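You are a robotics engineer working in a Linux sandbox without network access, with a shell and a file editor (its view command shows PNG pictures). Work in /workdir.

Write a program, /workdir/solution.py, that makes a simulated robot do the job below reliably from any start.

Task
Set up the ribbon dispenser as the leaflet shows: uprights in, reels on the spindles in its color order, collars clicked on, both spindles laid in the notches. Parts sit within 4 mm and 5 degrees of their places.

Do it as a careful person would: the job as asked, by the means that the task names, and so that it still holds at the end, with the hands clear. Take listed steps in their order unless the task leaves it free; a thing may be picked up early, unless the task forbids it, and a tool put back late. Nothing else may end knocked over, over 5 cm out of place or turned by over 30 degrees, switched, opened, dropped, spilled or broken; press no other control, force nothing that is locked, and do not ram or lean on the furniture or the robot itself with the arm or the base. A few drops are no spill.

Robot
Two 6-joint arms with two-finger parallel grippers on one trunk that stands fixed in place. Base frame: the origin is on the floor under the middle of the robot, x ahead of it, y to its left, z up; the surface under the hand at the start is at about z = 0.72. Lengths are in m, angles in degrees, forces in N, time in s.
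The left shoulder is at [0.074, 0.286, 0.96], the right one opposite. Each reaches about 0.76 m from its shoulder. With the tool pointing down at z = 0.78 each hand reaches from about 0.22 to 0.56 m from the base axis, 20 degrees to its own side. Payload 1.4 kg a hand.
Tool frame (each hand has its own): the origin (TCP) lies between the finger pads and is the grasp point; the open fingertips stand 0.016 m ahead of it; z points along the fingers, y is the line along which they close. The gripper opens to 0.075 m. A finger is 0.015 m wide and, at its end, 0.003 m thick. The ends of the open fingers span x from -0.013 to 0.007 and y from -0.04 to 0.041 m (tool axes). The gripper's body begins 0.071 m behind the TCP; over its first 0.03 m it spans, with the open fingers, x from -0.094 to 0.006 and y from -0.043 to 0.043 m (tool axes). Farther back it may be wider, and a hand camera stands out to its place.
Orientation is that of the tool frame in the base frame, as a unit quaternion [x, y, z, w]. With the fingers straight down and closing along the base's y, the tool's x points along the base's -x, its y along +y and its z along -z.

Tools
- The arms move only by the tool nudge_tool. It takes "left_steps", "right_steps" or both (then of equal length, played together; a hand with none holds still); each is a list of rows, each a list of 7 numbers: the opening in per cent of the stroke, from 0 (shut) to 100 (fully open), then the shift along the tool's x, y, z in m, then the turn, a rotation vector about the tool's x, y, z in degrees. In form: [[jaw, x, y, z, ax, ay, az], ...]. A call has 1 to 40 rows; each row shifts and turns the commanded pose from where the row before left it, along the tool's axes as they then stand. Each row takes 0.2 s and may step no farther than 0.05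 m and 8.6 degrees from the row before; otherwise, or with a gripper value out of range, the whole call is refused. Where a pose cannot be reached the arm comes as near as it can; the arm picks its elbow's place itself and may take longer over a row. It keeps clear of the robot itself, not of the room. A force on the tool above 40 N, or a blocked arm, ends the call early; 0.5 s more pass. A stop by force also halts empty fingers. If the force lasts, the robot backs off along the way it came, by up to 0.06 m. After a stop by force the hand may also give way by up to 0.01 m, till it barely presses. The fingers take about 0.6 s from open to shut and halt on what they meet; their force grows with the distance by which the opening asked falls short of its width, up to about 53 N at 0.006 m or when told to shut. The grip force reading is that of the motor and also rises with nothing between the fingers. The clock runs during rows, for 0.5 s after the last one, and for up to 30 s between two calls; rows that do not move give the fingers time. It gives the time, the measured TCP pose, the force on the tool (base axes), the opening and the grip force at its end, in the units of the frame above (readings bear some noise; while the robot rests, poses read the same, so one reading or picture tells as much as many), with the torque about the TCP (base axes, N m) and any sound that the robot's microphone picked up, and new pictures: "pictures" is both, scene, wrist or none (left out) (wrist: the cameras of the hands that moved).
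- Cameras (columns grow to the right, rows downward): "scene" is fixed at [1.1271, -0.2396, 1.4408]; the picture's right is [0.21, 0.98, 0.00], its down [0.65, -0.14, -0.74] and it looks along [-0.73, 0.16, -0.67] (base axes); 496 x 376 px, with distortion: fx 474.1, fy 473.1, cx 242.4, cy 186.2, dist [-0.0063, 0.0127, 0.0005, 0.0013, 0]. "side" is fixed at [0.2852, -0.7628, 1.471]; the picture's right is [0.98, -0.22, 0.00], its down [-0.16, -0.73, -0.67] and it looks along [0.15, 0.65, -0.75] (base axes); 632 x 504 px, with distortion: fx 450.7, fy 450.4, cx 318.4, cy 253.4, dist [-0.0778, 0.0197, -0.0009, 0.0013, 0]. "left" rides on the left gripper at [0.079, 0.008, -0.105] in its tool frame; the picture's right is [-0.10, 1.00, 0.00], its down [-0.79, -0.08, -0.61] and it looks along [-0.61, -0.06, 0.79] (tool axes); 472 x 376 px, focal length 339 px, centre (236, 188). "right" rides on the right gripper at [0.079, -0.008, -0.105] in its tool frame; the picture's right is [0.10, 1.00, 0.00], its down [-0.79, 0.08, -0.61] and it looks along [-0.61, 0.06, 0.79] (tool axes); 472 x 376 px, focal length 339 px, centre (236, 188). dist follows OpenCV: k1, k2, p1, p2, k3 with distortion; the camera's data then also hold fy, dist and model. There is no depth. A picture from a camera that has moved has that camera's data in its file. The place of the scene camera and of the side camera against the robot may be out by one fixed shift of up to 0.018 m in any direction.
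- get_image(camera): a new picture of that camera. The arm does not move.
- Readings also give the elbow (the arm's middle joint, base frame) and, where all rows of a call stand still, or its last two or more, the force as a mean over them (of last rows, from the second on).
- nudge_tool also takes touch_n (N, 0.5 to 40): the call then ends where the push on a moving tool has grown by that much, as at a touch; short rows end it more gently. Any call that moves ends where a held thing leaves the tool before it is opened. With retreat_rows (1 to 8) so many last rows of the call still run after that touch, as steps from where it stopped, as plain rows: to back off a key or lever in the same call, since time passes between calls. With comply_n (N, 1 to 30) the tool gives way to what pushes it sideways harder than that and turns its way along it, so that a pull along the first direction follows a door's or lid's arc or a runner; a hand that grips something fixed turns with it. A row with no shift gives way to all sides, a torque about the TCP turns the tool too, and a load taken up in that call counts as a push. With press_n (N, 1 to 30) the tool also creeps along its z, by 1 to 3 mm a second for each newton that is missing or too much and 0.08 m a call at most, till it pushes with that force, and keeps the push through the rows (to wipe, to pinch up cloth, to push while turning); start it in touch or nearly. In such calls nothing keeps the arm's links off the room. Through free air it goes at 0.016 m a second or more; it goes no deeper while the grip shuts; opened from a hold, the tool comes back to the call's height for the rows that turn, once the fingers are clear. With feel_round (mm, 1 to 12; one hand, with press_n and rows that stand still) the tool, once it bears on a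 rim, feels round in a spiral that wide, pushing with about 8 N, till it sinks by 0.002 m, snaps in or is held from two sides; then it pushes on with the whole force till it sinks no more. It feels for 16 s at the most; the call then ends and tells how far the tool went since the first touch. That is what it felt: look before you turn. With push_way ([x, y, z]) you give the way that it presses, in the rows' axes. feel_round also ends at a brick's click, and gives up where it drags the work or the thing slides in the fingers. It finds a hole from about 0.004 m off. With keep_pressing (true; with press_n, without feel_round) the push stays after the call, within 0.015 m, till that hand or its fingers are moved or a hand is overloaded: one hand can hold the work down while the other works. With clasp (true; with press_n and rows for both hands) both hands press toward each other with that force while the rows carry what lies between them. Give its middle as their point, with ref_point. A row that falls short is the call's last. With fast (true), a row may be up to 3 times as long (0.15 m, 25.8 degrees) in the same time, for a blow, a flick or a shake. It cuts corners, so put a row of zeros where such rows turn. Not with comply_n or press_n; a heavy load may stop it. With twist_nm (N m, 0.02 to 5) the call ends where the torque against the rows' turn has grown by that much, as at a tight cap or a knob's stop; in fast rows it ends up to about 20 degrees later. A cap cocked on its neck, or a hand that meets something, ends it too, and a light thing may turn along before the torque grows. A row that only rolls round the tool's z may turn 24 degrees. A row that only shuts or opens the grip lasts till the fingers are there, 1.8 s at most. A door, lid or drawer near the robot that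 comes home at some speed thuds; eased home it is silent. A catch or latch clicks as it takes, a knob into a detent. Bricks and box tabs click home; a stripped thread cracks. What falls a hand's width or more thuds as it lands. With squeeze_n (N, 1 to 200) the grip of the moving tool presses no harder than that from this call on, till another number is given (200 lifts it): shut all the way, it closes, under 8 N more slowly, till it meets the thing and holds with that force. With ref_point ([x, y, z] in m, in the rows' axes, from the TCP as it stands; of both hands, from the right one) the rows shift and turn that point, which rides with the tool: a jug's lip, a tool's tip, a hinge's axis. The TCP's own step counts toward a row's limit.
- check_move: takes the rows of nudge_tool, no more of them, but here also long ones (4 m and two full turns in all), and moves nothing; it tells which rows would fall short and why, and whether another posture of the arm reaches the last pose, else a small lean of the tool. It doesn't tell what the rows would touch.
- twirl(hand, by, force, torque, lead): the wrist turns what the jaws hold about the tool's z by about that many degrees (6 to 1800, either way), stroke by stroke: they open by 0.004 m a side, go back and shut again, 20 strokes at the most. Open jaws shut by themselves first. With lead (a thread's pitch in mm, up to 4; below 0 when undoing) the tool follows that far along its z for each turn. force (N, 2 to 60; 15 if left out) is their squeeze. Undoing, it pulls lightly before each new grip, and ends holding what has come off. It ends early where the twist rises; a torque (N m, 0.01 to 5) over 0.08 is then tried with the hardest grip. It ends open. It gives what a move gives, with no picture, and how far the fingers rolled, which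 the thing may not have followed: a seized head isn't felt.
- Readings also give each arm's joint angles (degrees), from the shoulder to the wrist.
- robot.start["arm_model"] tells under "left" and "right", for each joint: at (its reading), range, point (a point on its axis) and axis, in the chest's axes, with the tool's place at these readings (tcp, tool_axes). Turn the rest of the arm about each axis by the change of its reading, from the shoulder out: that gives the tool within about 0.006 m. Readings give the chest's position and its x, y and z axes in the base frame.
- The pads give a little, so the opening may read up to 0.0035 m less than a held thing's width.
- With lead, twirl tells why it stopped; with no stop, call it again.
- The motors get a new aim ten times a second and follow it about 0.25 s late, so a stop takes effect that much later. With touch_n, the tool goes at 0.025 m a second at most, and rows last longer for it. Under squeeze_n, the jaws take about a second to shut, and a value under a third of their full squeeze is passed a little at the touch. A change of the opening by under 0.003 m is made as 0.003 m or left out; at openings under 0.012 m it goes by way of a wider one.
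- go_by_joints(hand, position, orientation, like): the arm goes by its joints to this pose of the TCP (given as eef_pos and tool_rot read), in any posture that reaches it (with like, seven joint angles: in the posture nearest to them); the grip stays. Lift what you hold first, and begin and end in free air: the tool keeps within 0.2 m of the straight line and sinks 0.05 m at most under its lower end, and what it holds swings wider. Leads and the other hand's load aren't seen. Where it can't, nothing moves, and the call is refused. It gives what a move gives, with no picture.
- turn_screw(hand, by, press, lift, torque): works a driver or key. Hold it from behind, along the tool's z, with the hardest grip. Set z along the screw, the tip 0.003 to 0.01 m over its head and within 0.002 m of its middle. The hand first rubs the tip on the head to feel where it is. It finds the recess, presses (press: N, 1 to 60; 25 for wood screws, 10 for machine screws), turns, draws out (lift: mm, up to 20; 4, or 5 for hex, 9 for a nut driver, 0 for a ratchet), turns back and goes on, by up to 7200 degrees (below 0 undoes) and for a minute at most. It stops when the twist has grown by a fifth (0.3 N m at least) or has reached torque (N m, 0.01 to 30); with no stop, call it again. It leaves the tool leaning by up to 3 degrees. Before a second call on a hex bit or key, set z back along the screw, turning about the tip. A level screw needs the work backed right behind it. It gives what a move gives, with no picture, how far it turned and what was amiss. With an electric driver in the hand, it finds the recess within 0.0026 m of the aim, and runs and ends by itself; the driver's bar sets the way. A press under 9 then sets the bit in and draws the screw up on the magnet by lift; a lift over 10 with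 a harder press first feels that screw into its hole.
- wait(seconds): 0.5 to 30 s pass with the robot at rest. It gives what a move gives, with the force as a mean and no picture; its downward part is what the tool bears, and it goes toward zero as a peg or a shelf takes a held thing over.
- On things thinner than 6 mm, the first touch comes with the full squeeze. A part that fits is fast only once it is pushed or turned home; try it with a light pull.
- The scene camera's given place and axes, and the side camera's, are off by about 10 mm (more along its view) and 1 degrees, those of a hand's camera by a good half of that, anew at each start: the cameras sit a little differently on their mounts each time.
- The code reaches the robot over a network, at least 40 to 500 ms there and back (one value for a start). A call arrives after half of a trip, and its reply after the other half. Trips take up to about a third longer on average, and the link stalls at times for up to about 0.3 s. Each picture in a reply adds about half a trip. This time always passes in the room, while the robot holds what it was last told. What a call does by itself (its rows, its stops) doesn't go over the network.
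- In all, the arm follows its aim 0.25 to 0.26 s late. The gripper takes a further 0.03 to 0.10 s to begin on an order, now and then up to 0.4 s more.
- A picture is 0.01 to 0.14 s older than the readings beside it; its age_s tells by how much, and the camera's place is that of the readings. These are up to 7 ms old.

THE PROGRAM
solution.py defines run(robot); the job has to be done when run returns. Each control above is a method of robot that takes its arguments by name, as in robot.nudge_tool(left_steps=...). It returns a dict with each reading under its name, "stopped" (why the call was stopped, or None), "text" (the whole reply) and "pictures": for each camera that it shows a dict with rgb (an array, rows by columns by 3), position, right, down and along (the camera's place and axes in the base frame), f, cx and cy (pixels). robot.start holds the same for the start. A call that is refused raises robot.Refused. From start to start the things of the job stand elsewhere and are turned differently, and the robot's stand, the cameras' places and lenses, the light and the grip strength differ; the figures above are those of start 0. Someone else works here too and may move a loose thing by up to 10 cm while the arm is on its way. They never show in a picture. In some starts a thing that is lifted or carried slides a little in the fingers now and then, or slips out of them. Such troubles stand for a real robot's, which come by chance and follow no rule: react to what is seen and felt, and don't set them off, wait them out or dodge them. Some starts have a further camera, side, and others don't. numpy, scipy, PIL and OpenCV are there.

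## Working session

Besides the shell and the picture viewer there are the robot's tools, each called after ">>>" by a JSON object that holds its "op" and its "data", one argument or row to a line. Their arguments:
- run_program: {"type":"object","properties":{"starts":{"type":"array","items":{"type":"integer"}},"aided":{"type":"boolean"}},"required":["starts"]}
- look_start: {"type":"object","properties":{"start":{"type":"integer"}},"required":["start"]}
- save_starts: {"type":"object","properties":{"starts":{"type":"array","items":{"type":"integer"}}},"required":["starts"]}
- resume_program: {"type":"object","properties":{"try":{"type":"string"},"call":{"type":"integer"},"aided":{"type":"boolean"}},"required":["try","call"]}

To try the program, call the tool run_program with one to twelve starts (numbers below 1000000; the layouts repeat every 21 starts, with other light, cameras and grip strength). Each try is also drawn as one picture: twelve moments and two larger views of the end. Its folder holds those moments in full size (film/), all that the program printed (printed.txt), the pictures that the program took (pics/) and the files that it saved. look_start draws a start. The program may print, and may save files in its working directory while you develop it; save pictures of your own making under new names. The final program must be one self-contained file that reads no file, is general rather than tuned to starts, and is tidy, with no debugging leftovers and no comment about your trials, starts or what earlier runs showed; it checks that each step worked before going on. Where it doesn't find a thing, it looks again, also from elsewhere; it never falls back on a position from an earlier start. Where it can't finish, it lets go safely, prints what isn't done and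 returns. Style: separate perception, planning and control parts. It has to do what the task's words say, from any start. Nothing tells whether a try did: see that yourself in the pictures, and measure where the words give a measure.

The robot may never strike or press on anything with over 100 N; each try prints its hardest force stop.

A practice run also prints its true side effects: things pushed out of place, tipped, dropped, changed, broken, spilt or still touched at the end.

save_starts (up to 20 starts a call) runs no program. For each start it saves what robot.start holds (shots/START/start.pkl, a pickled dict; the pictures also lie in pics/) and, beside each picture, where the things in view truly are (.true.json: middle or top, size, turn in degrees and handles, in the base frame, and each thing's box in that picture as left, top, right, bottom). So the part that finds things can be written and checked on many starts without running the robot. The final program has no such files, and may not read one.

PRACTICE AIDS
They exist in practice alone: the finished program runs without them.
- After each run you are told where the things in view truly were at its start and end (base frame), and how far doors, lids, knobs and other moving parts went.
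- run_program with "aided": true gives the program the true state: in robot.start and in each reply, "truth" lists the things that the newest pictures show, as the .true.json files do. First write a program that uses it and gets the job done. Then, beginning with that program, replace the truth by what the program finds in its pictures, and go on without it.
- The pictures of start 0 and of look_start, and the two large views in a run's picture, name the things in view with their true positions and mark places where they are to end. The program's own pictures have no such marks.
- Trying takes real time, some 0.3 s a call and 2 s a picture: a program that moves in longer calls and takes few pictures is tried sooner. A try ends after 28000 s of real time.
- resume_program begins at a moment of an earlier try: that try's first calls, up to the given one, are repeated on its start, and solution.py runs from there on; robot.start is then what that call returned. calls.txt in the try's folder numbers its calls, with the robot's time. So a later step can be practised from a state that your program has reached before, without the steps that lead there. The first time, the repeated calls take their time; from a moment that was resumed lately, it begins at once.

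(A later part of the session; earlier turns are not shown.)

```bash
cd /workdir && cat src/a_geometry.py src/b_kit.py
```

```text
"""Sets up the ribbon dispenser: uprights in, reels and collars on the spindles, spindles in the notches.

The file has five parts: models (of the robot and of the kit), perception, planning, control and the job itself.
Lengths are in metres, angles in radians, poses are 4 x 4 matrices, and a small motion is a "twist": three shifts
and a rotation vector.
"""
import cv2
import numpy as np
from scipy import ndimage
from scipy.sparse.csgraph import dijkstra
from scipy.spatial.distance import cdist
from scipy.spatial.transform import Rotation

MM = 1e-3
DEG = np.pi / 180
X, Y, Z = np.eye(3)
TABLE = 0.72
HANDS = ("left", "right")


class Failure(Exception):
    """A step did not work."""


# ======================================================================================================================
# Models: poses
# ======================================================================================================================

def shift(offset):
    """Pose(s) that only translate."""
    offset = np.asarray(offset, float)
    pose = np.tile(np.eye(4), offset.shape[:-1] + (1, 1))
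    pose[..., :3, 3] = offset
    return pose


def turn(axis, angle):
    """Pose(s) that only rotate about a unit axis."""
    angle = np.asarray(angle, float)[..., None, None]
    cross = np.zeros((4, 4))
    cross[:3, :3] = np.cross(np.eye(3), axis)
    return np.eye(4) + np.sin(angle) * cross + (1 - np.cos(angle)) * (cross @ cross)


def from_twist(twist):
    pose = shift(twist[:3])
    pose[:3, :3] = Rotation.from_rotvec(twist[3:]).as_matrix()
    return pose


def twist_between(first, second):
    """The twist, in the axes of the first pose, that leads to the second."""
    step = np.linalg.solve(first, second)
    return np.r_[step[:3, 3], Rotation.from_matrix(step[:3, :3]).as_rotvec()]


def adjoint(pose):
    """The matrix that takes a twist in a pose's own axes to those of its parent."""
    matrix = np.zeros((6, 6))
    matrix[:3, :3] = matrix[3:, 3:] = pose[:3, :3]
    matrix[:3, 3:] = np.cross(pose[:3, 3], pose[:3, :3].T).T
    return matrix


def transform(pose, points):
    return points @ pose[:3, :3].T + pose[:3, 3]


def spread(mm, degrees):
    """Standard deviations of a twist; each argument is one number or three."""
    return np.r_[np.ones(3) * mm * MM, np.ones(3) * degrees * DEG]


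def norm(vectors):
    return np.linalg.norm(vectors, axis=-1)


def unit(vectors):
    return vectors / (norm(vectors)[..., None] + 1e-12)


def angle_between(first, second):
    return np.arccos(np.clip(np.sum(unit(first) * unit(second), axis=-1), -1, 1))


def degrees_from(first, last, step):
    return np.arange(first, last + step / 2, step) * DEG


inverse = np.linalg.inv


# ======================================================================================================================
# Models: the robot
# ======================================================================================================================

STROKE = 0.075
SHOULDER_OFFSET, UPPER_ARM, FOREARM, WRIST = 0.02, 0.264, 0.2523, 0.074
ELBOW_CRANK = 13.755 * DEG
TOOL_OFFSET = np.array([0.044, 0.0, 0.1663])
# Boxes round the pedestal, the beam that carries the arms and the mast.
TRUNK = (((-0.1, -0.09, 0.0), (0.09, 0.09, 0.8)), ((-0.1, -0.44, 0.785), (0.16, 0.44, 0.856)),
         ((-0.1, -0.05, 0.8), (0.01, 0.05, 2.0)))

# The outline of the finger on the tool's +y side as its hand's camera sees it: up the back, over the tip and down the
# far edge of the pad. y counts from the pad.
FINGER_OUTLINE = np.array([[6.56, 25.45, -55.98], [6.24, 7.47, -12.21], [6.27, 2.85, 13.66], [6.22, 0.43, 16.43],
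                           [-7.36, -0.29, 13.13], [-57.9, 2.55, -45.05]]) * MM
# Cross-sections of a finger: z, least x, thickness. The greatest x is FINGER_FRONT all the way.
FINGER_SECTIONS = np.array([[16, -7, 2.8], [8, -12, 4], [0, -19, 5.4], [-12, -29, 7.5], [-24, -40, 12.5],
                            [-38, -52, 18], [-50, -70, 23], [-58, -92, 26], [-72, -92, 26]]) * MM
FINGER_FRONT, FINGER_TIP = 6.5 * MM, 16.4 * MM


class Kinematics:
    """The nominal geometry of one arm. A posture is its six moving joints; most methods take stacks of them."""

    def __init__(self, hand, start):
        model = start["arm_model"][hand]
        self.side = 1.0 if hand == "right" else -1.0
        self.root = np.array(start["chest position"]) + np.r_[model["point"][0][:2], 0.0]
        self.low, self.high = np.delete(model["range"], 2, axis=0).T * DEG
        self.axes = np.array([self.side * Z, Y, Y, Y, self.side * X, self.side * Z])
        self.zeros = np.array([0, 0, -ELBOW_CRANK, ELBOW_CRANK, -np.pi / 2, 0])
        self.links = shift([self.root, SHOULDER_OFFSET * X, UPPER_ARM * Z, FOREARM * Z, WRIST * Z, 0 * Z, TOOL_OFFSET])

    def frames(self, posture, links=None):
        """The frames behind the six joints, and the tool's."""
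        links = self.links if links is None else links
        frames = [np.eye(4)]
        for joint in range(6):
            frames.append(frames[-1] @ links[joint] @ turn(self.axes[joint], posture[..., joint] + self.zeros[joint]))
        return np.stack(frames[1:] + [frames[-1] @ links[6]], axis=-3)

    def tool(self, posture):
        return self.frames(posture)[..., 6, :, :]

    def solve(self, tool):
        """The elbow-up posture(s) for tool pose(s); not a number where there is none."""
        axes = tool[..., :3, :3]
        wrist = tool[..., :3, 3] - axes @ TOOL_OFFSET - self.root
        bearing = np.arctan2(wrist[..., 1], wrist[..., 0])
        rest = turn(Z, -bearing)[..., :3, :3] @ axes
        pitch = np.arctan2(rest[..., 0, 2], rest[..., 2, 2]) % (2 * np.pi)
        yaw = -np.arcsin(np.clip(rest[..., 1, 2], -1, 1))
        roll = np.arctan2(rest[..., 1, 0], rest[..., 1, 1])
        out = norm(wrist[..., :2]) - SHOULDER_OFFSET - WRIST * np.sin(pitch)
        up = wrist[..., 2] - WRIST * np.cos(pitch)
        cosine = (out ** 2 + up ** 2 - UPPER_ARM ** 2 - FOREARM ** 2) / (2 * UPPER_ARM * FOREARM)
        bend = np.arccos(np.clip(cosine, -1, 1))
        shoulder = np.arctan2(out, up) - np.arctan2(FOREARM * np.sin(bend), UPPER_ARM + FOREARM * np.cos(bend))
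        elbow = bend + ELBOW_CRANK
        posture = np.stack([self.side * bearing, shoulder, elbow, pitch - shoulder - elbow,
                            np.pi / 2 + self.side * yaw, self.side * roll], axis=-1)
        return np.where((np.abs(cosine) < 1)[..., None], posture, np.nan)

    def leeway(self, posture):
        """How far a posture is from the joints' stops and from those where the arm loses a freedom."""
        low = np.maximum(self.low, np.array([-100, -55, 24, -88, 10, -118]) * DEG)
        high = np.minimum(self.high, np.array([100, 110, 165, 88, 170, 118]) * DEG)
        return np.nan_to_num(np.minimum(posture - low, high - posture).min(axis=-1), nan=-1.0)

    def gravity(self, frames):
        """The torque of the arm's own weight about each joint, roughly."""
        masses = ((1, 1.4, UPPER_ARM / 2 * Z), (2, 1.0, FOREARM / 2 * Z), (3, 0.5, np.array([-0.04, 0, 0.06])),
                  (4, 0.4, 0 * Z), (5, 0.7, np.array([0.006, 0, 0.08])))
        torques = np.zeros(6)
        for link, mass, middle in masses:
            levers = transform(frames[link], middle) - frames[:link + 1, :3, 3]
            axes = np.einsum("jab,jb->ja", frames[:link + 1, :3, :3], self.axes[:link + 1])
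            torques[:link + 1] += np.sum(np.cross(levers, -9.81 * mass * Z) * axes, axis=1)
        return torques

    def balls(self, opening):
        """Balls that cover the arm: rows of frame number, x, y, z and radius."""
        rows = [[0, 0, 0, -0.06, 0.045]] + [[1, 0, 0, z, 0.042] for z in np.linspace(0, UPPER_ARM, 7)]
        rows += [[2, -0.058 * (1 - t), 0, FOREARM * t, 0.04] for t in np.linspace(0, 1, 7)]
        rows += [[3, -0.02, 0, 0.035, 0.033], [3, -0.066, 0, 0.07, 0.041], [4, 0, 0, 0, 0.035], [4, 0, 0, 0.03, 0.033]]
        rows += [[6, -0.044, 0, -0.11, 0.033], [6, -0.08, 0, -0.105, 0.021], [6, 0.09, -0.009 * self.side, -0.118, 0.021]]
        rows += [[6, x, -0.005 * self.side, -0.125, 0.011] for x in np.linspace(-0.005, 0.06, 5)]
        rows += [[6, x, y, -0.081, 0.013] for x in np.linspace(-0.083, -0.005, 5) for y in np.linspace(-0.04, 0.04, 5)]
        for z, back, thickness in FINGER_SECTIONS:
            radius = thickness / 2
            count = int((FINGER_FRONT - back) / max(0.8 * thickness, 0.007)) + 2
            rows += [[6, x, sign * (opening / 2 + radius), min(z, FINGER_TIP - radius), radius] for sign in (-1, 1)
                     for x in np.linspace(back + radius, FINGER_FRONT - radius, count)]
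        return np.array(rows)


def place_balls(frames, balls):
    """The centres of an arm's balls, given its frames."""
    centres = np.empty(frames.shape[:-3] + (len(balls), 3))
    for link in np.unique(balls[:, 0]).astype(int):
        frame, mine = frames[..., link, :3, :], balls[:, 0] == link
        centres[..., mine, :] = balls[mine, 1:4] @ frame[..., :3].swapaxes(-1, -2) + frame[..., None, :, 3]
    return centres


# ======================================================================================================================
# Models: the kit
# ======================================================================================================================

# The leaflet's colour order, from each spindle's head to its collar: first the back spindle, then the front one.
COLOUR_ORDER = (("orange", "yellow", "green", "teal", "blue"), ("red", "pink", "white", "purple", "black"))
# The colour of each reel's label, relative to that of its card rim.
LABEL_TINTS = {"red": (0.79, 0.30, 0.38), "pink": (1.04, 0.73, 0.95), "white": (1.04, 1.07, 1.14),
               "purple": (0.58, 0.39, 0.86), "black": (0.27, 0.28, 0.33), "orange": (0.95, 0.58, 0.27),
               "yellow": (1.05, 0.96, 0.39), "green": (0.27, 0.57, 0.37), "teal": (0.35, 0.72, 0.82),
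               "blue": (0.29, 0.43, 0.87)}

BASE_LENGTH, BASE_WIDTH, BASE_HEIGHT = 0.22, 0.16, 0.022
SLOT_OFFSET, SLOT_LENGTH, SLOT_WIDTH = 0.0835, 0.101, 0.0106
UPRIGHT_LENGTH, UPRIGHT_THICKNESS, UPRIGHT_HEIGHT = 0.13, 0.01, 0.078
TENON_LENGTH, TENON_HEIGHT = 0.1, 0.016
NOTCH_OFFSET, NOTCH_WIDTH, NOTCH_DEPTH, NOTCH_MOUTH, NOTCH_FLARE = 0.038, 0.0104, 0.023, 0.0183, 0.008
RACK_LENGTH, RACK_WIDTH, RACK_PITCH, RACK_FLOOR, RACK_HEIGHT = 0.09, 0.08, 0.044, 0.006, 0.02
STAND_SIDE, STAND_HEIGHT, STAND_BORE = 0.07, 0.0265, 0.0055
REEL_RADIUS, REEL_HEIGHT, REEL_BORE, LABEL_INNER, LABEL_OUTER = 0.029, 0.026, 0.0076, 0.013, 0.025
COLLAR_RADIUS, COLLAR_HEIGHT, COLLAR_BORE = 0.015, 0.012, 0.005
SPINDLE_LENGTH, STUB_LENGTH, HEAD_HEIGHT, ROD_LENGTH = 0.189, 0.0193, 0.008, 0.134
PIN_RADIUS, HEAD_RADIUS, ROD_RADIUS = 0.004, 0.016, 0.005
ROD_START = STUB_LENGTH + HEAD_HEIGHT
ROD_END = ROD_START + ROD_LENGTH
RIBBON_RADIUS = 0.027
SPINDLE_SLANT = np.arctan((HEAD_RADIUS - PIN_RADIUS) / (SPINDLE_LENGTH - PIN_RADIUS - ROD_START))
EDGE_STEP = 3.5 * MM
SPINS, HALF_TURNS = turn(Z, degrees_from(0, 345, 15)), turn(Z, [0, np.pi])


def box(low, high):
    """A convex solid as rows of outward normal and offset; all solids have fourteen rows."""
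    faces = np.c_[np.r_[np.eye(3), -np.eye(3)], np.r_[-np.array(high), low]]
    return np.resize(faces, (14, 4))


def drum(radius, bottom, top):
    angles = np.arange(12) * np.pi / 6
    wall = np.c_[np.cos(angles), np.sin(angles), np.zeros(12), np.full(12, -0.966 * radius)]
    return np.r_[wall, [[0, 0, 1, -top], [0, 0, -1, bottom]]]


def line_edge(start, end, brighter=(0, 0, 0)):
    """Samples of a straight edge: rows of point, piece of the edge and way to its brighter side (zero if unknown)."""
    start, end = np.array(start, float), np.array(end, float)
    count = max(1, int(norm(end - start) / EDGE_STEP))
    piece = (end - start) / count
    return np.c_[start + (np.arange(count)[:, None] + 0.5) * piece, np.tile(np.r_[piece, brighter], (count, 1))]


def round_edge(radius, height, brighter_outside=0):
    count = max(14, int(2 * np.pi * radius / EDGE_STEP))
    outward = turn(Z, np.arange(count) * 2 * np.pi / count)[:, :3, 0]
    return np.c_[outward * radius + height * Z, np.cross(Z, outward) * 2 * np.pi * radius / count,
                 outward * brighter_outside]


def square_edge(middle, length, width, brighter_outside=0):
    corners = np.array(middle) + np.array([[1, -1, 0], [1, 1, 0], [-1, 1, 0], [-1, -1, 0]]) * [length / 2, width / 2, 0]
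    return np.concatenate([line_edge(a, b, unit(np.cross(b - a, Z)) * brighter_outside)
                           for a, b in zip(corners, np.roll(corners, -1, axis=0))])


def pinch(height, pitch, depth):
    """A grasp in a part's frame. The point `depth` ahead of the TCP lies on the part's axis at the given height, the
    fingers close along y, and they point `pitch` away from straight down."""
    return shift(height * Z) @ turn(Y, np.pi - pitch) @ shift(-depth * Z)


class Grip:
    """How a part is held: how wide it is between the fingers, how hard it is squeezed, and the grasps to choose from."""

    def __init__(self, width, squeeze, grasps):
        self.width, self.squeeze, self.grasps = width, squeeze, np.array(grasps)

    def opening(self, gap):
        return min(STROKE, self.width + 2 * gap)


class Shape:
    """A kind of part, with its origin under its middle and z up. Drums (radius, bottom, top) lie on the z axis;
    symmetries are the motions that leave it looking the same."""

    def __init__(self, kind, edges, boxes=(), drums=(), grip=None, symmetries=(np.eye(4),)):
        self.kind, self.drums, self.grip, self.symmetries = kind, drums, grip, np.array(symmetries)
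        self.fixed_edges = np.concatenate(edges)
        self.solids = np.array([box(*corners) for corners in boxes] + [drum(*sizes) for sizes in drums])
        points = np.concatenate([self.fixed_edges] + [self.flanks(eye) for eye in (X, Y)])[:, :3]
        points = points[np.argsort(-norm(points[:, :2]), kind="stable")]
        self.skin = points[np.unique(np.round(points / 0.014), axis=0, return_index=True)[1]]
        self.middle = (points.min(axis=0) + points.max(axis=0)) / 2 * Z
        self.radius = norm(points - self.middle).max()

    def flanks(self, eye):
        """The outline of the drums' walls as seen from a point."""
        edges = [np.zeros((0, 9))]
        for radius, bottom, top in self.drums:
            grazing = np.arccos(min(1.0, radius / (norm(eye[:2]) + 1e-9)))
            for foot in radius * turn(Z, np.arctan2(eye[1], eye[0]) + np.array([-grazing, grazing]))[:, :3, 0]:
                edges.append(line_edge(foot + bottom * Z, foot + top * Z))
        return np.concatenate(edges)

    def edges(self, eye):
        return np.r_[self.fixed_edges, self.flanks(eye)]


def base_shape():
    top = BASE_HEIGHT * Z
    edges = [square_edge(top, BASE_LENGTH, BASE_WIDTH), square_edge(0 * Z, BASE_LENGTH, BASE_WIDTH)[::4]]
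    edges += [square_edge(top + sign * SLOT_OFFSET * X, SLOT_WIDTH, SLOT_LENGTH, 1) for sign in (-1, 1)]
    half = np.array([BASE_LENGTH, BASE_WIDTH, 0]) / 2
    return Shape("base", edges, boxes=[(-half, half + top)])


def stand_shape():
    top = STAND_HEIGHT * Z
    half = np.array([STAND_SIDE, STAND_SIDE, 0]) / 2
    edges = [square_edge(top, STAND_SIDE, STAND_SIDE), square_edge(0 * Z, STAND_SIDE, STAND_SIDE)[::2],
             round_edge(STAND_BORE, STAND_HEIGHT, 1)]
    edges += [line_edge(half * [a, b, 0], half * [a, b, 0] + top) for a in (-1, 1) for b in (-1, 1)]
    return Shape("stand", edges, boxes=[(-half, half + top)])


def upright_shape():
    end, top, side, floor = UPRIGHT_LENGTH / 2, UPRIGHT_HEIGHT, UPRIGHT_THICKNESS / 2, UPRIGHT_HEIGHT - NOTCH_DEPTH
    inner, outer = NOTCH_OFFSET - NOTCH_WIDTH / 2, NOTCH_OFFSET + NOTCH_WIDTH / 2
    inner_lip, outer_lip = NOTCH_OFFSET - NOTCH_MOUTH / 2, NOTCH_OFFSET + NOTCH_MOUTH / 2
    half = [(TENON_LENGTH / 2, 0), (TENON_LENGTH / 2, TENON_HEIGHT), (end, TENON_HEIGHT), (end, top), (outer_lip, top),
            (outer, top - NOTCH_FLARE), (outer, floor), (inner, floor), (inner, top - NOTCH_FLARE), (inner_lip, top)]
    profile = np.array([[x, 0, z] for x, z in half] + [[-x, 0, z] for x, z in half[::-1]])
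    edges = [line_edge(a + y * Y, b + y * Y) for a, b in zip(profile, np.roll(profile, -1, axis=0)) for y in (-side, side)]
    edges += [line_edge(corner - side * Y, corner + side * Y) for corner in profile if corner[2] == top]
    spans = [(-TENON_LENGTH / 2, TENON_LENGTH / 2, 0, floor), (-end, end, TENON_HEIGHT, floor),
             (-end, -outer_lip, TENON_HEIGHT, top), (-inner_lip, inner_lip, TENON_HEIGHT, top),
             (outer_lip, end, TENON_HEIGHT, top)]
    grip = Grip(UPRIGHT_THICKNESS, 200, [pinch(top - 0.018, pitch, 0) for pitch in degrees_from(-50, 50, 10)])
    return Shape("upright", edges, [((a, -side, c), (b, side, d)) for a, b, c, d in spans], (), grip, HALF_TURNS)


def disc_grasps(depth):
    """Grasps across a disc that keep the fingertips just off the surface on which it lies."""
    return [pinch(3 * MM + (FINGER_TIP - depth) * np.cos(pitch) + 7 * MM * abs(np.sin(pitch)), pitch, depth)
            for pitch in degrees_from(-90, 90, 7.5)]


def reel_shape(label_shows):
    rings = [(REEL_BORE, 1), (REEL_RADIUS, -1)] + [(LABEL_INNER, -1), (LABEL_OUTER, 1)] * label_shows
    edges = [round_edge(radius, height, side) for radius, side in rings for height in (0, REEL_HEIGHT)]
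    card = 1.5 * MM
    drums = [(REEL_RADIUS, 0, card), (RIBBON_RADIUS, 0, REEL_HEIGHT), (REEL_RADIUS, REEL_HEIGHT - card, REEL_HEIGHT)]
    flip = shift(REEL_HEIGHT * Z) @ turn(X, np.pi)
    return Shape("reel", edges, (), drums, Grip(2 * REEL_RADIUS, 25, disc_grasps(2 * MM)), np.r_[SPINS, flip @ SPINS])


def collar_shape():
    edges = [round_edge(radius, height) for radius in (COLLAR_BORE, COLLAR_RADIUS) for height in (0, COLLAR_HEIGHT)]
    grip = Grip(2 * COLLAR_RADIUS, 200, disc_grasps(9 * MM))
    return Shape("collar", edges, (), [(COLLAR_RADIUS, 0, COLLAR_HEIGHT)], grip, SPINS)


def spindle_shape():
    edges = [round_edge(HEAD_RADIUS, STUB_LENGTH), round_edge(HEAD_RADIUS, ROD_START), round_edge(PIN_RADIUS, 0),
             round_edge(PIN_RADIUS / 2, SPINDLE_LENGTH - 0.5 * MM)]
    drums = [(PIN_RADIUS, 0, STUB_LENGTH), (HEAD_RADIUS, STUB_LENGTH, ROD_START), (ROD_RADIUS, ROD_START, ROD_END),
             (PIN_RADIUS, ROD_END, SPINDLE_LENGTH - 3 * MM)]
    grasps = []
    for height in (0.07, 0.085, 0.1, 0.115, 0.13):
        room = HEAD_RADIUS - (height - ROD_START) * np.sin(SPINDLE_SLANT) - 2 * MM
        for pitch in np.r_[degrees_from(-140, -40, 10), degrees_from(40, 140, 10)]:
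            overshoot = (room - 5 * MM * abs(np.cos(pitch))) / abs(np.sin(pitch))
            grasps.append(pinch(height, pitch, FINGER_TIP - overshoot))
    return Shape("spindle", edges, (), drums, Grip(2 * ROD_RADIUS, 200, grasps), SPINS)


def rack_shape():
    half = np.array([RACK_LENGTH, RACK_WIDTH, 0]) / 2
    return Shape("rack", [square_edge(RACK_HEIGHT * Z, RACK_LENGTH, RACK_WIDTH)], boxes=[(-half, half + RACK_HEIGHT * Z)])


BASE, STAND, UPRIGHT, COLLAR, SPINDLE = base_shape(), stand_shape(), upright_shape(), collar_shape(), spindle_shape()
REEL, WHITE_REEL, RACK = reel_shape(True), reel_shape(False), rack_shape()
# A full spindle is carried by its middle reel.
FULL_SPINDLE_GRIP = Grip(2 * REEL_RADIUS, 35, [pinch(ROD_START + 2.5 * REEL_HEIGHT, sign * pitch, 2 * MM)
                                               for sign in (1, -1) for pitch in degrees_from(50, 110, 10)])
```

```bash
cd /workdir && cat src/c_estimate.py
```

```text
# ======================================================================================================================
# Perception: one estimate of the arms' errors, the cameras' places and the parts' poses
# ======================================================================================================================

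class Estimate:
    """The joint uncertainty of all that is estimated, kept by a Kalman filter. Each owner keeps its own mean."""

    def __init__(self):
        self.cov = np.zeros((0, 0))
        self.owners = []

    def enrol(self, owner, sigmas):
        known = len(self.cov)
        self.cov = np.pad(self.cov, (0, len(sigmas)))
        self.owners.append(owner)
        span = slice(known, len(self.cov))
        self.forget(span, sigmas)
        return span

    def forget(self, span, sigmas):
        self.cov[span] = self.cov[:, span] = 0
        self.cov[span, span] = np.diag(np.square(sigmas))

    def widen(self, span, block):
        """A Jacobian with respect to one owner's errors as one with respect to all."""
        full = np.zeros((6, len(self.cov)))
        full[:, span] = block
        return full

    def update(self, jacobian, residual, noise):
        gain = self.cov @ jacobian.T @ inverse(jacobian @ self.cov @ jacobian.T + noise)
        keep = np.eye(len(self.cov)) - gain @ jacobian
        self.cov = keep @ self.cov @ keep.T + gain @ noise @ gain.T
        step = gain @ residual
        for owner in self.owners:
            owner.correct(step[owner.span])


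class Stance:
    """What an arm reads at one moment; slack tells to which side its first joint's play hangs."""

    def __init__(self, hand, reply, slack):
        self.posture = np.delete(reply[hand + "_joint angles"], 2) * DEG
        self.tool = shift(reply[hand + "_eef_pos"])
        self.tool[:3, :3] = Rotation.from_quat(reply[hand + "_tool_rot"]).as_matrix()
        self.opening = reply[hand + "_width"]
        self.force = np.array(reply[hand + "_ft_force"])
        self.slack = slack


class Arm:
    """Where an arm truly is. Its errors: a twist for each link; sag, play and a passing drift for each joint."""

    SAG, PLAY, DRIFT = slice(42, 48), slice(48, 54), slice(54, 60)
    DRIFT_SIZE = np.array([0.06, 0.05, 0.07, 0.1, 0.1, 0.12]) * DEG

    def __init__(self, hand, start, estimate):
        self.hand, self.estimate = hand, estimate
        self.model = Kinematics(hand, start)
        self.stance = Stance(hand, start, 0.0)
        self.errors = np.r_[np.zeros(42), [0, 0.05, 0.05, 0.2, 0.2, 0.2], np.full(6, 0.12), np.zeros(6)] * DEG
        links = [spread(0.7 if joint else 4, 0.45 + np.abs(axis) * zero_error)
                 for joint, (axis, zero_error) in enumerate(zip(self.model.axes, (0.7, 0.4, 0.4, 1.5, 2, 2)))]
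        self.sigmas = np.concatenate(links + [spread(0.8, 0.5), np.array([0, 0.04, 0.05, 0.2, 0.3, 0.3]) * DEG,
                                              np.full(6, 0.06 * DEG), self.DRIFT_SIZE])
        self.span = estimate.enrol(self, self.sigmas)
        self.mount = inverse(self.stance.tool) @ given_pose(start["pictures"][hand])

    def correct(self, step):
        self.errors = self.errors + step

    def read(self, reply):
        stance = Stance(self.hand, reply, self.stance.slack)
        travel = stance.posture - self.stance.posture
        stance.slack = np.clip(stance.slack - travel[0] / (0.15 * DEG), -1, 1)
        self.stance = stance
        self.fade_drift(np.exp(-norm(travel) / (40 * DEG)))

    def fade_drift(self, kept):
        drift = np.arange(self.span.start, self.span.stop)[self.DRIFT]
        self.errors[self.DRIFT] *= kept
        self.estimate.cov[drift] *= kept
        self.estimate.cov[:, drift] *= kept
        self.estimate.cov[drift, drift] += (1 - kept ** 2) * self.DRIFT_SIZE ** 2

    def loads(self, posture, slack):
        """Each joint's torque, and the side to which its play hangs."""
        torques = self.model.gravity(self.model.frames(posture))
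        return torques, np.r_[slack, np.tanh(torques[1:] / [0.3, 0.3, 0.1, 0.08, 0.02])]

    def true_frames(self, posture, slack):
        torques, sides = self.loads(posture, slack)
        links = self.model.links @ np.array([from_twist(twist) for twist in self.errors[:42].reshape(7, 6)])
        bent = posture + self.errors[self.SAG] * torques + self.errors[self.PLAY] * sides + self.errors[self.DRIFT]
        return self.model.frames(bent, links), links

    def pose(self, stance=None):
        """The tool's true pose."""
        stance = stance or self.stance
        frames, _ = self.true_frames(stance.posture, stance.slack)
        return frames[6] @ inverse(self.model.tool(stance.posture)) @ stance.tool

    def jacobian(self, stance=None):
        stance = stance or self.stance
        frames, links = self.true_frames(stance.posture, stance.slack)
        seats = [adjoint(before @ link) for before, link in zip([np.eye(4), *frames[:6]], links)]
        joints = np.array([seat[:, 3:] @ axis for seat, axis in zip(seats, self.model.axes)]).T
        torques, sides = self.loads(stance.posture, stance.slack)
        return self.estimate.widen(self.span, np.hstack(seats + [joints * torques, joints * sides, joints]))

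    def zero_errors(self):
        """By about how much each joint stands beyond its reading."""
        return np.sum(self.errors[:36].reshape(6, 6)[:, 3:] * self.model.axes, axis=1)

    def reading_for(self, tool, slack=0.0):
        """The posture that the motors read when the tool truly has this pose."""
        posture = self.model.solve(tool) - self.zero_errors()
        for _ in range(3):
            frames, _ = self.true_frames(posture, slack)
            joints = np.array([adjoint(inverse(frames[6]) @ frame)[:, 3:] @ axis
                               for frame, axis in zip(frames, self.model.axes)]).T
            error = twist_between(frames[6], tool)
            posture = posture + np.linalg.solve(joints.T @ joints + 1e-5 * np.eye(6), joints.T @ error)
        return posture


class Placed:
    """Something with an uncertain pose on its parent: a hand, another thing, or (None) the room."""

    def __init__(self, estimate, pose, sigmas):
        self.estimate, self.parent, self.local = estimate, None, pose
        self.sigmas = sigmas
        self.span = estimate.enrol(self, sigmas)

    def correct(self, step):
        self.local = self.local @ from_twist(step)

    def place(self, local, sigmas, parent=None):
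        self.parent, self.local, self.sigmas = parent, local, sigmas
        self.estimate.forget(self.span, sigmas)

    def loosen(self, cov):
        self.estimate.cov[self.span, self.span] += cov

    def pose(self):
        return self.parent.pose() @ self.local if self.parent else self.local

    def jacobian(self):
        own = self.estimate.widen(self.span, adjoint(self.pose()))
        return own + self.parent.jacobian() if self.parent else own

    def rests_on(self, other):
        return self is other or self.parent is other or (isinstance(self.parent, Placed) and self.parent.rests_on(other))


class Thing(Placed):
    """A part of the kit."""

    def __init__(self, estimate, name, shape, pose, sigmas):
        super().__init__(estimate, pose, sigmas)
        self.name, self.shape, self.grip = name, shape, shape.grip

    def middle(self):
        return transform(self.pose(), self.shape.middle)

    def solids(self):
        return self.shape.solids @ inverse(self.pose())


# ======================================================================================================================
# Perception: pictures, and fitting a shape's edges to them
# ======================================================================================================================

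# Brightness and two colour differences, from red, green and blue.
OPPONENTS = np.array([[0.33, 0.8, -0.45], [0.34, 0.0, 0.9], [0.33, -0.8, -0.45]], np.float32)


def given_pose(picture):
    pose = shift(picture["position"])
    pose[:3, :3] = Rotation.from_matrix(np.c_[picture["right"], picture["down"], picture["along"]]).as_matrix()
    return pose


def sample(image, pixels, method=cv2.INTER_LINEAR, border=cv2.BORDER_REPLICATE):
    pixels = np.clip(pixels, -1e4, 1e4).astype(np.float32)
    return cv2.remap(image, pixels[..., 0], pixels[..., 1], method, borderMode=border)


class View:
    """One picture, with the camera that took it: a hand's, or one that is fixed in the room."""

    def __init__(self, picture, camera, arms):
        self.camera = camera
        self.stance = camera.stance if camera in arms else None
        self.rgb = np.ascontiguousarray(picture["rgb"])
        self.channels = cv2.GaussianBlur(self.rgb.astype(np.float32), (0, 0), 0.6) @ OPPONENTS
        self.focal = np.array([picture["f"], picture.get("fy", picture["f"])])
        self.centre = np.array([picture["cx"], picture["cy"]]) - 0.5
        self.distortion = picture.get("dist")
        self.clear = np.pad(np.ones(np.subtract(self.rgb.shape[:2], 6), np.uint8), 3)
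        for arm in arms:
            if arm is not camera:
                self.mask_arm(arm)
        self.mask_fingers()

    def pose(self):
        return self.camera.pose(self.stance) @ self.camera.mount if self.stance else self.camera.pose()

    def jacobian(self):
        return self.camera.jacobian(self.stance) if self.stance else self.camera.jacobian()

    def project(self, points):
        """Pixels of points given in the camera's frame; far outside the picture for those that it cannot see."""
        flat = np.clip(points[..., :2] / np.maximum(points[..., 2:], 1e-6), -50, 50)
        if self.distortion is not None:
            k1, k2, p1, p2, k3 = self.distortion
            x, y = flat[..., 0], flat[..., 1]
            square = x * x + y * y
            radial = 1 + square * (k1 + square * (k2 + square * k3))
            bent = np.stack([x * radial + 2 * p1 * x * y + p2 * (square + 2 * x * x),
                             y * radial + 2 * p2 * x * y + p1 * (square + 2 * y * y)], axis=-1)
            flat = np.where(square[..., None] < 1.3, bent, flat)
        return flat * self.focal + self.centre

    def pixels(self, points):
        return self.project(transform(inverse(self.pose()), points))

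    def shows(self, pixels):
        return sample(self.open, pixels, cv2.INTER_NEAREST, cv2.BORDER_CONSTANT) > 0

    def mask_arm(self, arm):
        balls = arm.model.balls(arm.stance.opening)
        centres = place_balls(inverse(self.pose()) @ arm.true_frames(arm.stance.posture, 0.0)[0], balls)
        for centre, pixel, radius in zip(centres, self.project(centres), balls[:, 4]):
            if centre[2] > 0.5 * norm(centre):
                size = (radius + 3 * MM) * self.focal[0] * norm(centre) / centre[2] ** 2
                cv2.circle(self.clear, (int(pixel[0]), int(pixel[1])), int(size) + 2, 0, -1)

    def mask_fingers(self):
        """Leave open only those pixels that show neither an arm nor the camera's own gripper."""
        self.open = self.clear.copy()
        if not self.stance:
            return
        root = np.array([[-60, 0, -75], [6.5, 0, -85], [6.5, 27, -85], [6.5, 27, -61]]) * MM
        finger = np.r_[FINGER_OUTLINE, root] + self.stance.opening / 2 * Y
        rail = np.array([[6.5, -65, -58], [6.5, 65, -58], [6.5, 65, -100], [6.5, -65, -100]]) * MM
        for outline in (finger, finger * [1, -1, 1], rail):
            corners = self.project(transform(inverse(self.camera.mount), outline)).round().astype(np.int32)
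            cv2.fillPoly(self.open, [corners], 0)
            cv2.polylines(self.open, [corners], True, 0, 7)

    def edge_strength(self, pixels, normals, signs, offsets):
        """How strong an edge is at each offset (half a pixel apart) along each normal, from 0 up."""
        offsets = np.r_[offsets[0] - [1, 0.5], offsets, offsets[-1] + [0.5, 1]]
        line = pixels[:, None] + normals[:, None] * offsets[:, None]
        along = (normals[:, ::-1] * [1, -1])[:, None]
        profiles = sum(sample(self.channels, line + along * aside, cv2.INTER_CUBIC) for aside in (-1, 0, 1)) / 3
        slope = (profiles[:, 4:] + profiles[:, 3:-1] - profiles[:, 1:-3] - profiles[:, :-4]) / 2
        strength = norm(slope) / (profiles[..., 0].mean(axis=1, keepdims=True) + 40)
        wrong_way = slope[..., 0] * signs[:, None] < 0
        return strength * np.where(wrong_way, 0.1, 1) * self.shows(line[:, 2:-2])


def hidden(eye, points, solids):
    """Which points have one of the solids between them and the eye."""
    if not len(solids):
        return np.zeros(len(points), bool)
    at_eye = solids[..., :3] @ eye + solids[..., 3] + 0.25 * MM
    at_points = np.einsum("sfa,na->nsf", solids[..., :3], points) + solids[..., 3] + 0.25 * MM
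    crossing = at_eye / np.where(at_eye == at_points, 1e-12, at_eye - at_points)
    entry = np.where(at_eye >= at_points, crossing, 0).max(axis=-1).clip(min=0)
    leaving = np.where(at_eye < at_points, crossing, 1).min(axis=-1).clip(max=1)
    return (entry < leaving).any(axis=-1)


class EdgeFit:
    """Fits a shape's pose in a camera's frame to the edges in its picture.

    Afterwards, amount tells how much of the shape's edges should show (in pairs of pixels), share how many of those
    were found, and information how well they fix the pose.
    """

    FAINT = 0.03

    def __init__(self, view, shape, pose, cov, screens=()):
        self.view, self.shape, self.screens = view, shape, screens
        self.prior, self.cov = pose, cov + np.diag(spread(0.02, 0.02) ** 2)
        self.pose, self.information, self.share, self.amount = pose, np.zeros((6, 6)), 0.0, 0.0
        for width in (1.0, 0.4, 0.2):
            if self.linearise():
                self.search(width)
        for reach in (2.5, 2.0, 2.0):
            if self.linearise():
                self.refine(reach)

    def linearise(self):
        """Find the visible edges, and how each moves across itself with the pose."""
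        eye = inverse(self.pose)[:3, 3]
        edges = self.shape.edges(eye)
        edges = edges[self.view.shows(self.view.project(transform(self.pose, edges[None, :, :3])))[0]]
        edges = edges[~hidden(eye, edges[:, :3], self.shape.solids)]
        edges = edges[~hidden(np.zeros(3), transform(self.pose, edges[:, :3]), self.screens)]
        points, small = edges[:, :3], 1e-5
        self.pixels = self.view.project(transform(self.pose, points))

        def flow(motion):
            return (self.view.project(transform(self.pose, points + small * motion)) - self.pixels) / small

        pieces = flow(edges[:, 3:6])
        self.normals = unit(pieces)[:, ::-1] * [1, -1]
        self.weights = np.minimum(norm(pieces) / 2, 1.5)
        self.signs = np.sign(np.sum(flow(edges[:, 6:]) * self.normals, axis=1))
        motions = [X, Y, Z] + [np.cross(axis, points) for axis in (X, Y, Z)]
        self.slopes = np.array([np.sum(flow(motion) * self.normals, axis=1) for motion in motions]).T
        self.amount = self.weights.sum()
        return len(points) >= 6

    def search(self, width):
        """Move to the pose under which most edges lie, by sampling poses and closing in on the best."""
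        cov = self.cov * width ** 2
        reach = min(3 * np.sqrt(np.sum(self.slopes @ cov * self.slopes, axis=1).mean()), 60)
        if reach < 1.5:
            return
        offsets = np.arange(-np.ceil(reach), np.ceil(reach) + 0.1, 0.5)
        strength = self.view.edge_strength(self.pixels, self.normals, self.signs, offsets)
        strength = strength / (strength + 4 * self.FAINT)
        here, stiffness = twist_between(self.prior, self.pose), inverse(self.cov)
        rows, mean, dice = np.arange(len(strength)), np.zeros(6), np.random.default_rng(0)
        for blur in np.geomspace(max(reach / 5, 1.0), 1.0, 7):
            smooth = np.pad(ndimage.gaussian_filter1d(strength, blur, axis=1), ((0, 0), (1, 1)))
            steps = mean + dice.standard_normal((500, 6)) @ np.linalg.cholesky(cov).T
            columns = np.clip(np.rint((steps @ self.slopes.T - offsets[0]) * 2) + 1, 0, len(offsets) + 1).astype(int)
            scores = smooth[rows, columns] @ self.weights / self.amount
            scores -= 0.002 * np.sum((here + steps) @ stiffness * (here + steps), axis=1)
            best = steps[np.argsort(-scores)[:35]]
            mean, cov = best.mean(axis=0), 1.2 * np.cov(best.T) + 0.05 * cov
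        self.pose = self.pose @ from_twist(mean)

    def refine(self, reach):
        """Pull the edges onto the nearest ones in the picture."""
        offsets = np.arange(-reach, reach + 0.1, 0.5)
        strength = self.view.edge_strength(self.pixels, self.normals, self.signs, offsets)
        before, peak, after = strength[:, :-2], strength[:, 1:-1], strength[:, 2:]
        merit = np.sqrt(peak) * np.exp(-0.5 * (offsets[1:-1] / (0.7 * reach)) ** 2)
        merit *= (peak >= before) & (peak > after) & (peak > self.FAINT) & (np.minimum(before, after) > 0)
        pick = np.arange(len(merit)), merit.argmax(axis=1)
        gaps = offsets[1:-1][pick[1]] + 0.25 * (after - before)[pick] / ((2 * peak - before - after)[pick] + 1e-6)
        found = merit[pick] > 0
        gaps = np.where(found, gaps, 0)
        trust = self.weights * found / (0.35 ** 2 + (0.8 * self.FAINT / (peak[pick] + 1e-6)) ** 2)
        here, stiffness, step = twist_between(self.prior, self.pose), inverse(self.cov), np.zeros(6)
        for scale in (1.5, 1.0, 0.7, 0.6):
            weights = trust / (1 + ((gaps - self.slopes @ step) / scale) ** 2) ** 2
            self.information = self.slopes.T @ (self.slopes * weights[:, None])
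            step = np.linalg.solve(self.information + stiffness, self.slopes.T @ (weights * gaps) - stiffness @ here)
        self.share = self.weights @ (found & (np.abs(gaps - self.slopes @ step) < 0.8)) / self.amount
        self.pose = self.pose @ from_twist(step)

    def surprise(self):
        """By how many standard deviations the fit lies off the expected pose."""
        step, noise = self.measurement()
        return np.sqrt(step @ np.linalg.solve(self.cov + noise, step))

    def measurement(self):
        """What the picture alone tells: the twist from the expected pose, and its covariance."""
        stiffness, step = inverse(self.cov), twist_between(self.prior, self.pose)
        noise = inverse(self.information + 0.01 * stiffness)
        sight = inverse(self.pose)[:3, 3] - self.shape.middle
        pixel = norm(sight) / self.view.focal[0]
        bias = np.diag(np.r_[np.full(3, 0.15 * pixel), np.full(3, 0.3 * pixel / self.shape.radius)] ** 2)
        bias[:3, :3] += np.outer(sight, sight) * (0.2 * pixel / self.shape.radius) ** 2
        return step + noise @ stiffness @ step, 4 * noise + bias


class Fingers:
    """The outline of a gripper's fingers at some opening, as a shape to fit."""

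    solids = ()

    def __init__(self, opening):
        self.outlines = [(FINGER_OUTLINE + opening / 2 * Y) * [1, sign, 1] for sign in (1, -1)]

    def edges(self, _):
        edges = []
        for corners, outside in zip(self.outlines, (Y, -Y)):
            for start, end, brighter in zip(corners, corners[1:], (outside, outside, Z, -outside, -outside)):
                edges.append(line_edge(0.92 * start + 0.08 * end, 0.08 * start + 0.92 * end, brighter))
        return np.concatenate(edges)


def find_mount(arm, views):
    """Find where a hand's camera truly sits, from the fingers in its pictures."""
    for view in views:
        view.open = view.clear
    tool = inverse(arm.mount)
    lever = adjoint(arm.mount)
    cov = lever @ np.diag(spread([4.5, 4.5, 8], 0.45) ** 2) @ lever.T
    fits = [EdgeFit(view, Fingers(view.stance.opening), tool, cov) for view in views]
    start = max(fits, key=lambda fit: fit.share).pose
    fits = [EdgeFit(view, Fingers(view.stance.opening), start, 0.05 * cov) for view in views]
    fits = [fit for fit in fits if fit.share > 0.5]
    information = sum(fit.information for fit in fits) + inverse(cov)
    pull = sum(fit.information @ twist_between(start, fit.pose) for fit in fits) + inverse(cov) @ twist_between(start, tool)
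    arm.mount = inverse(start @ from_twist(np.linalg.solve(information, pull)))
    for view in views:
        view.mask_fingers()
```

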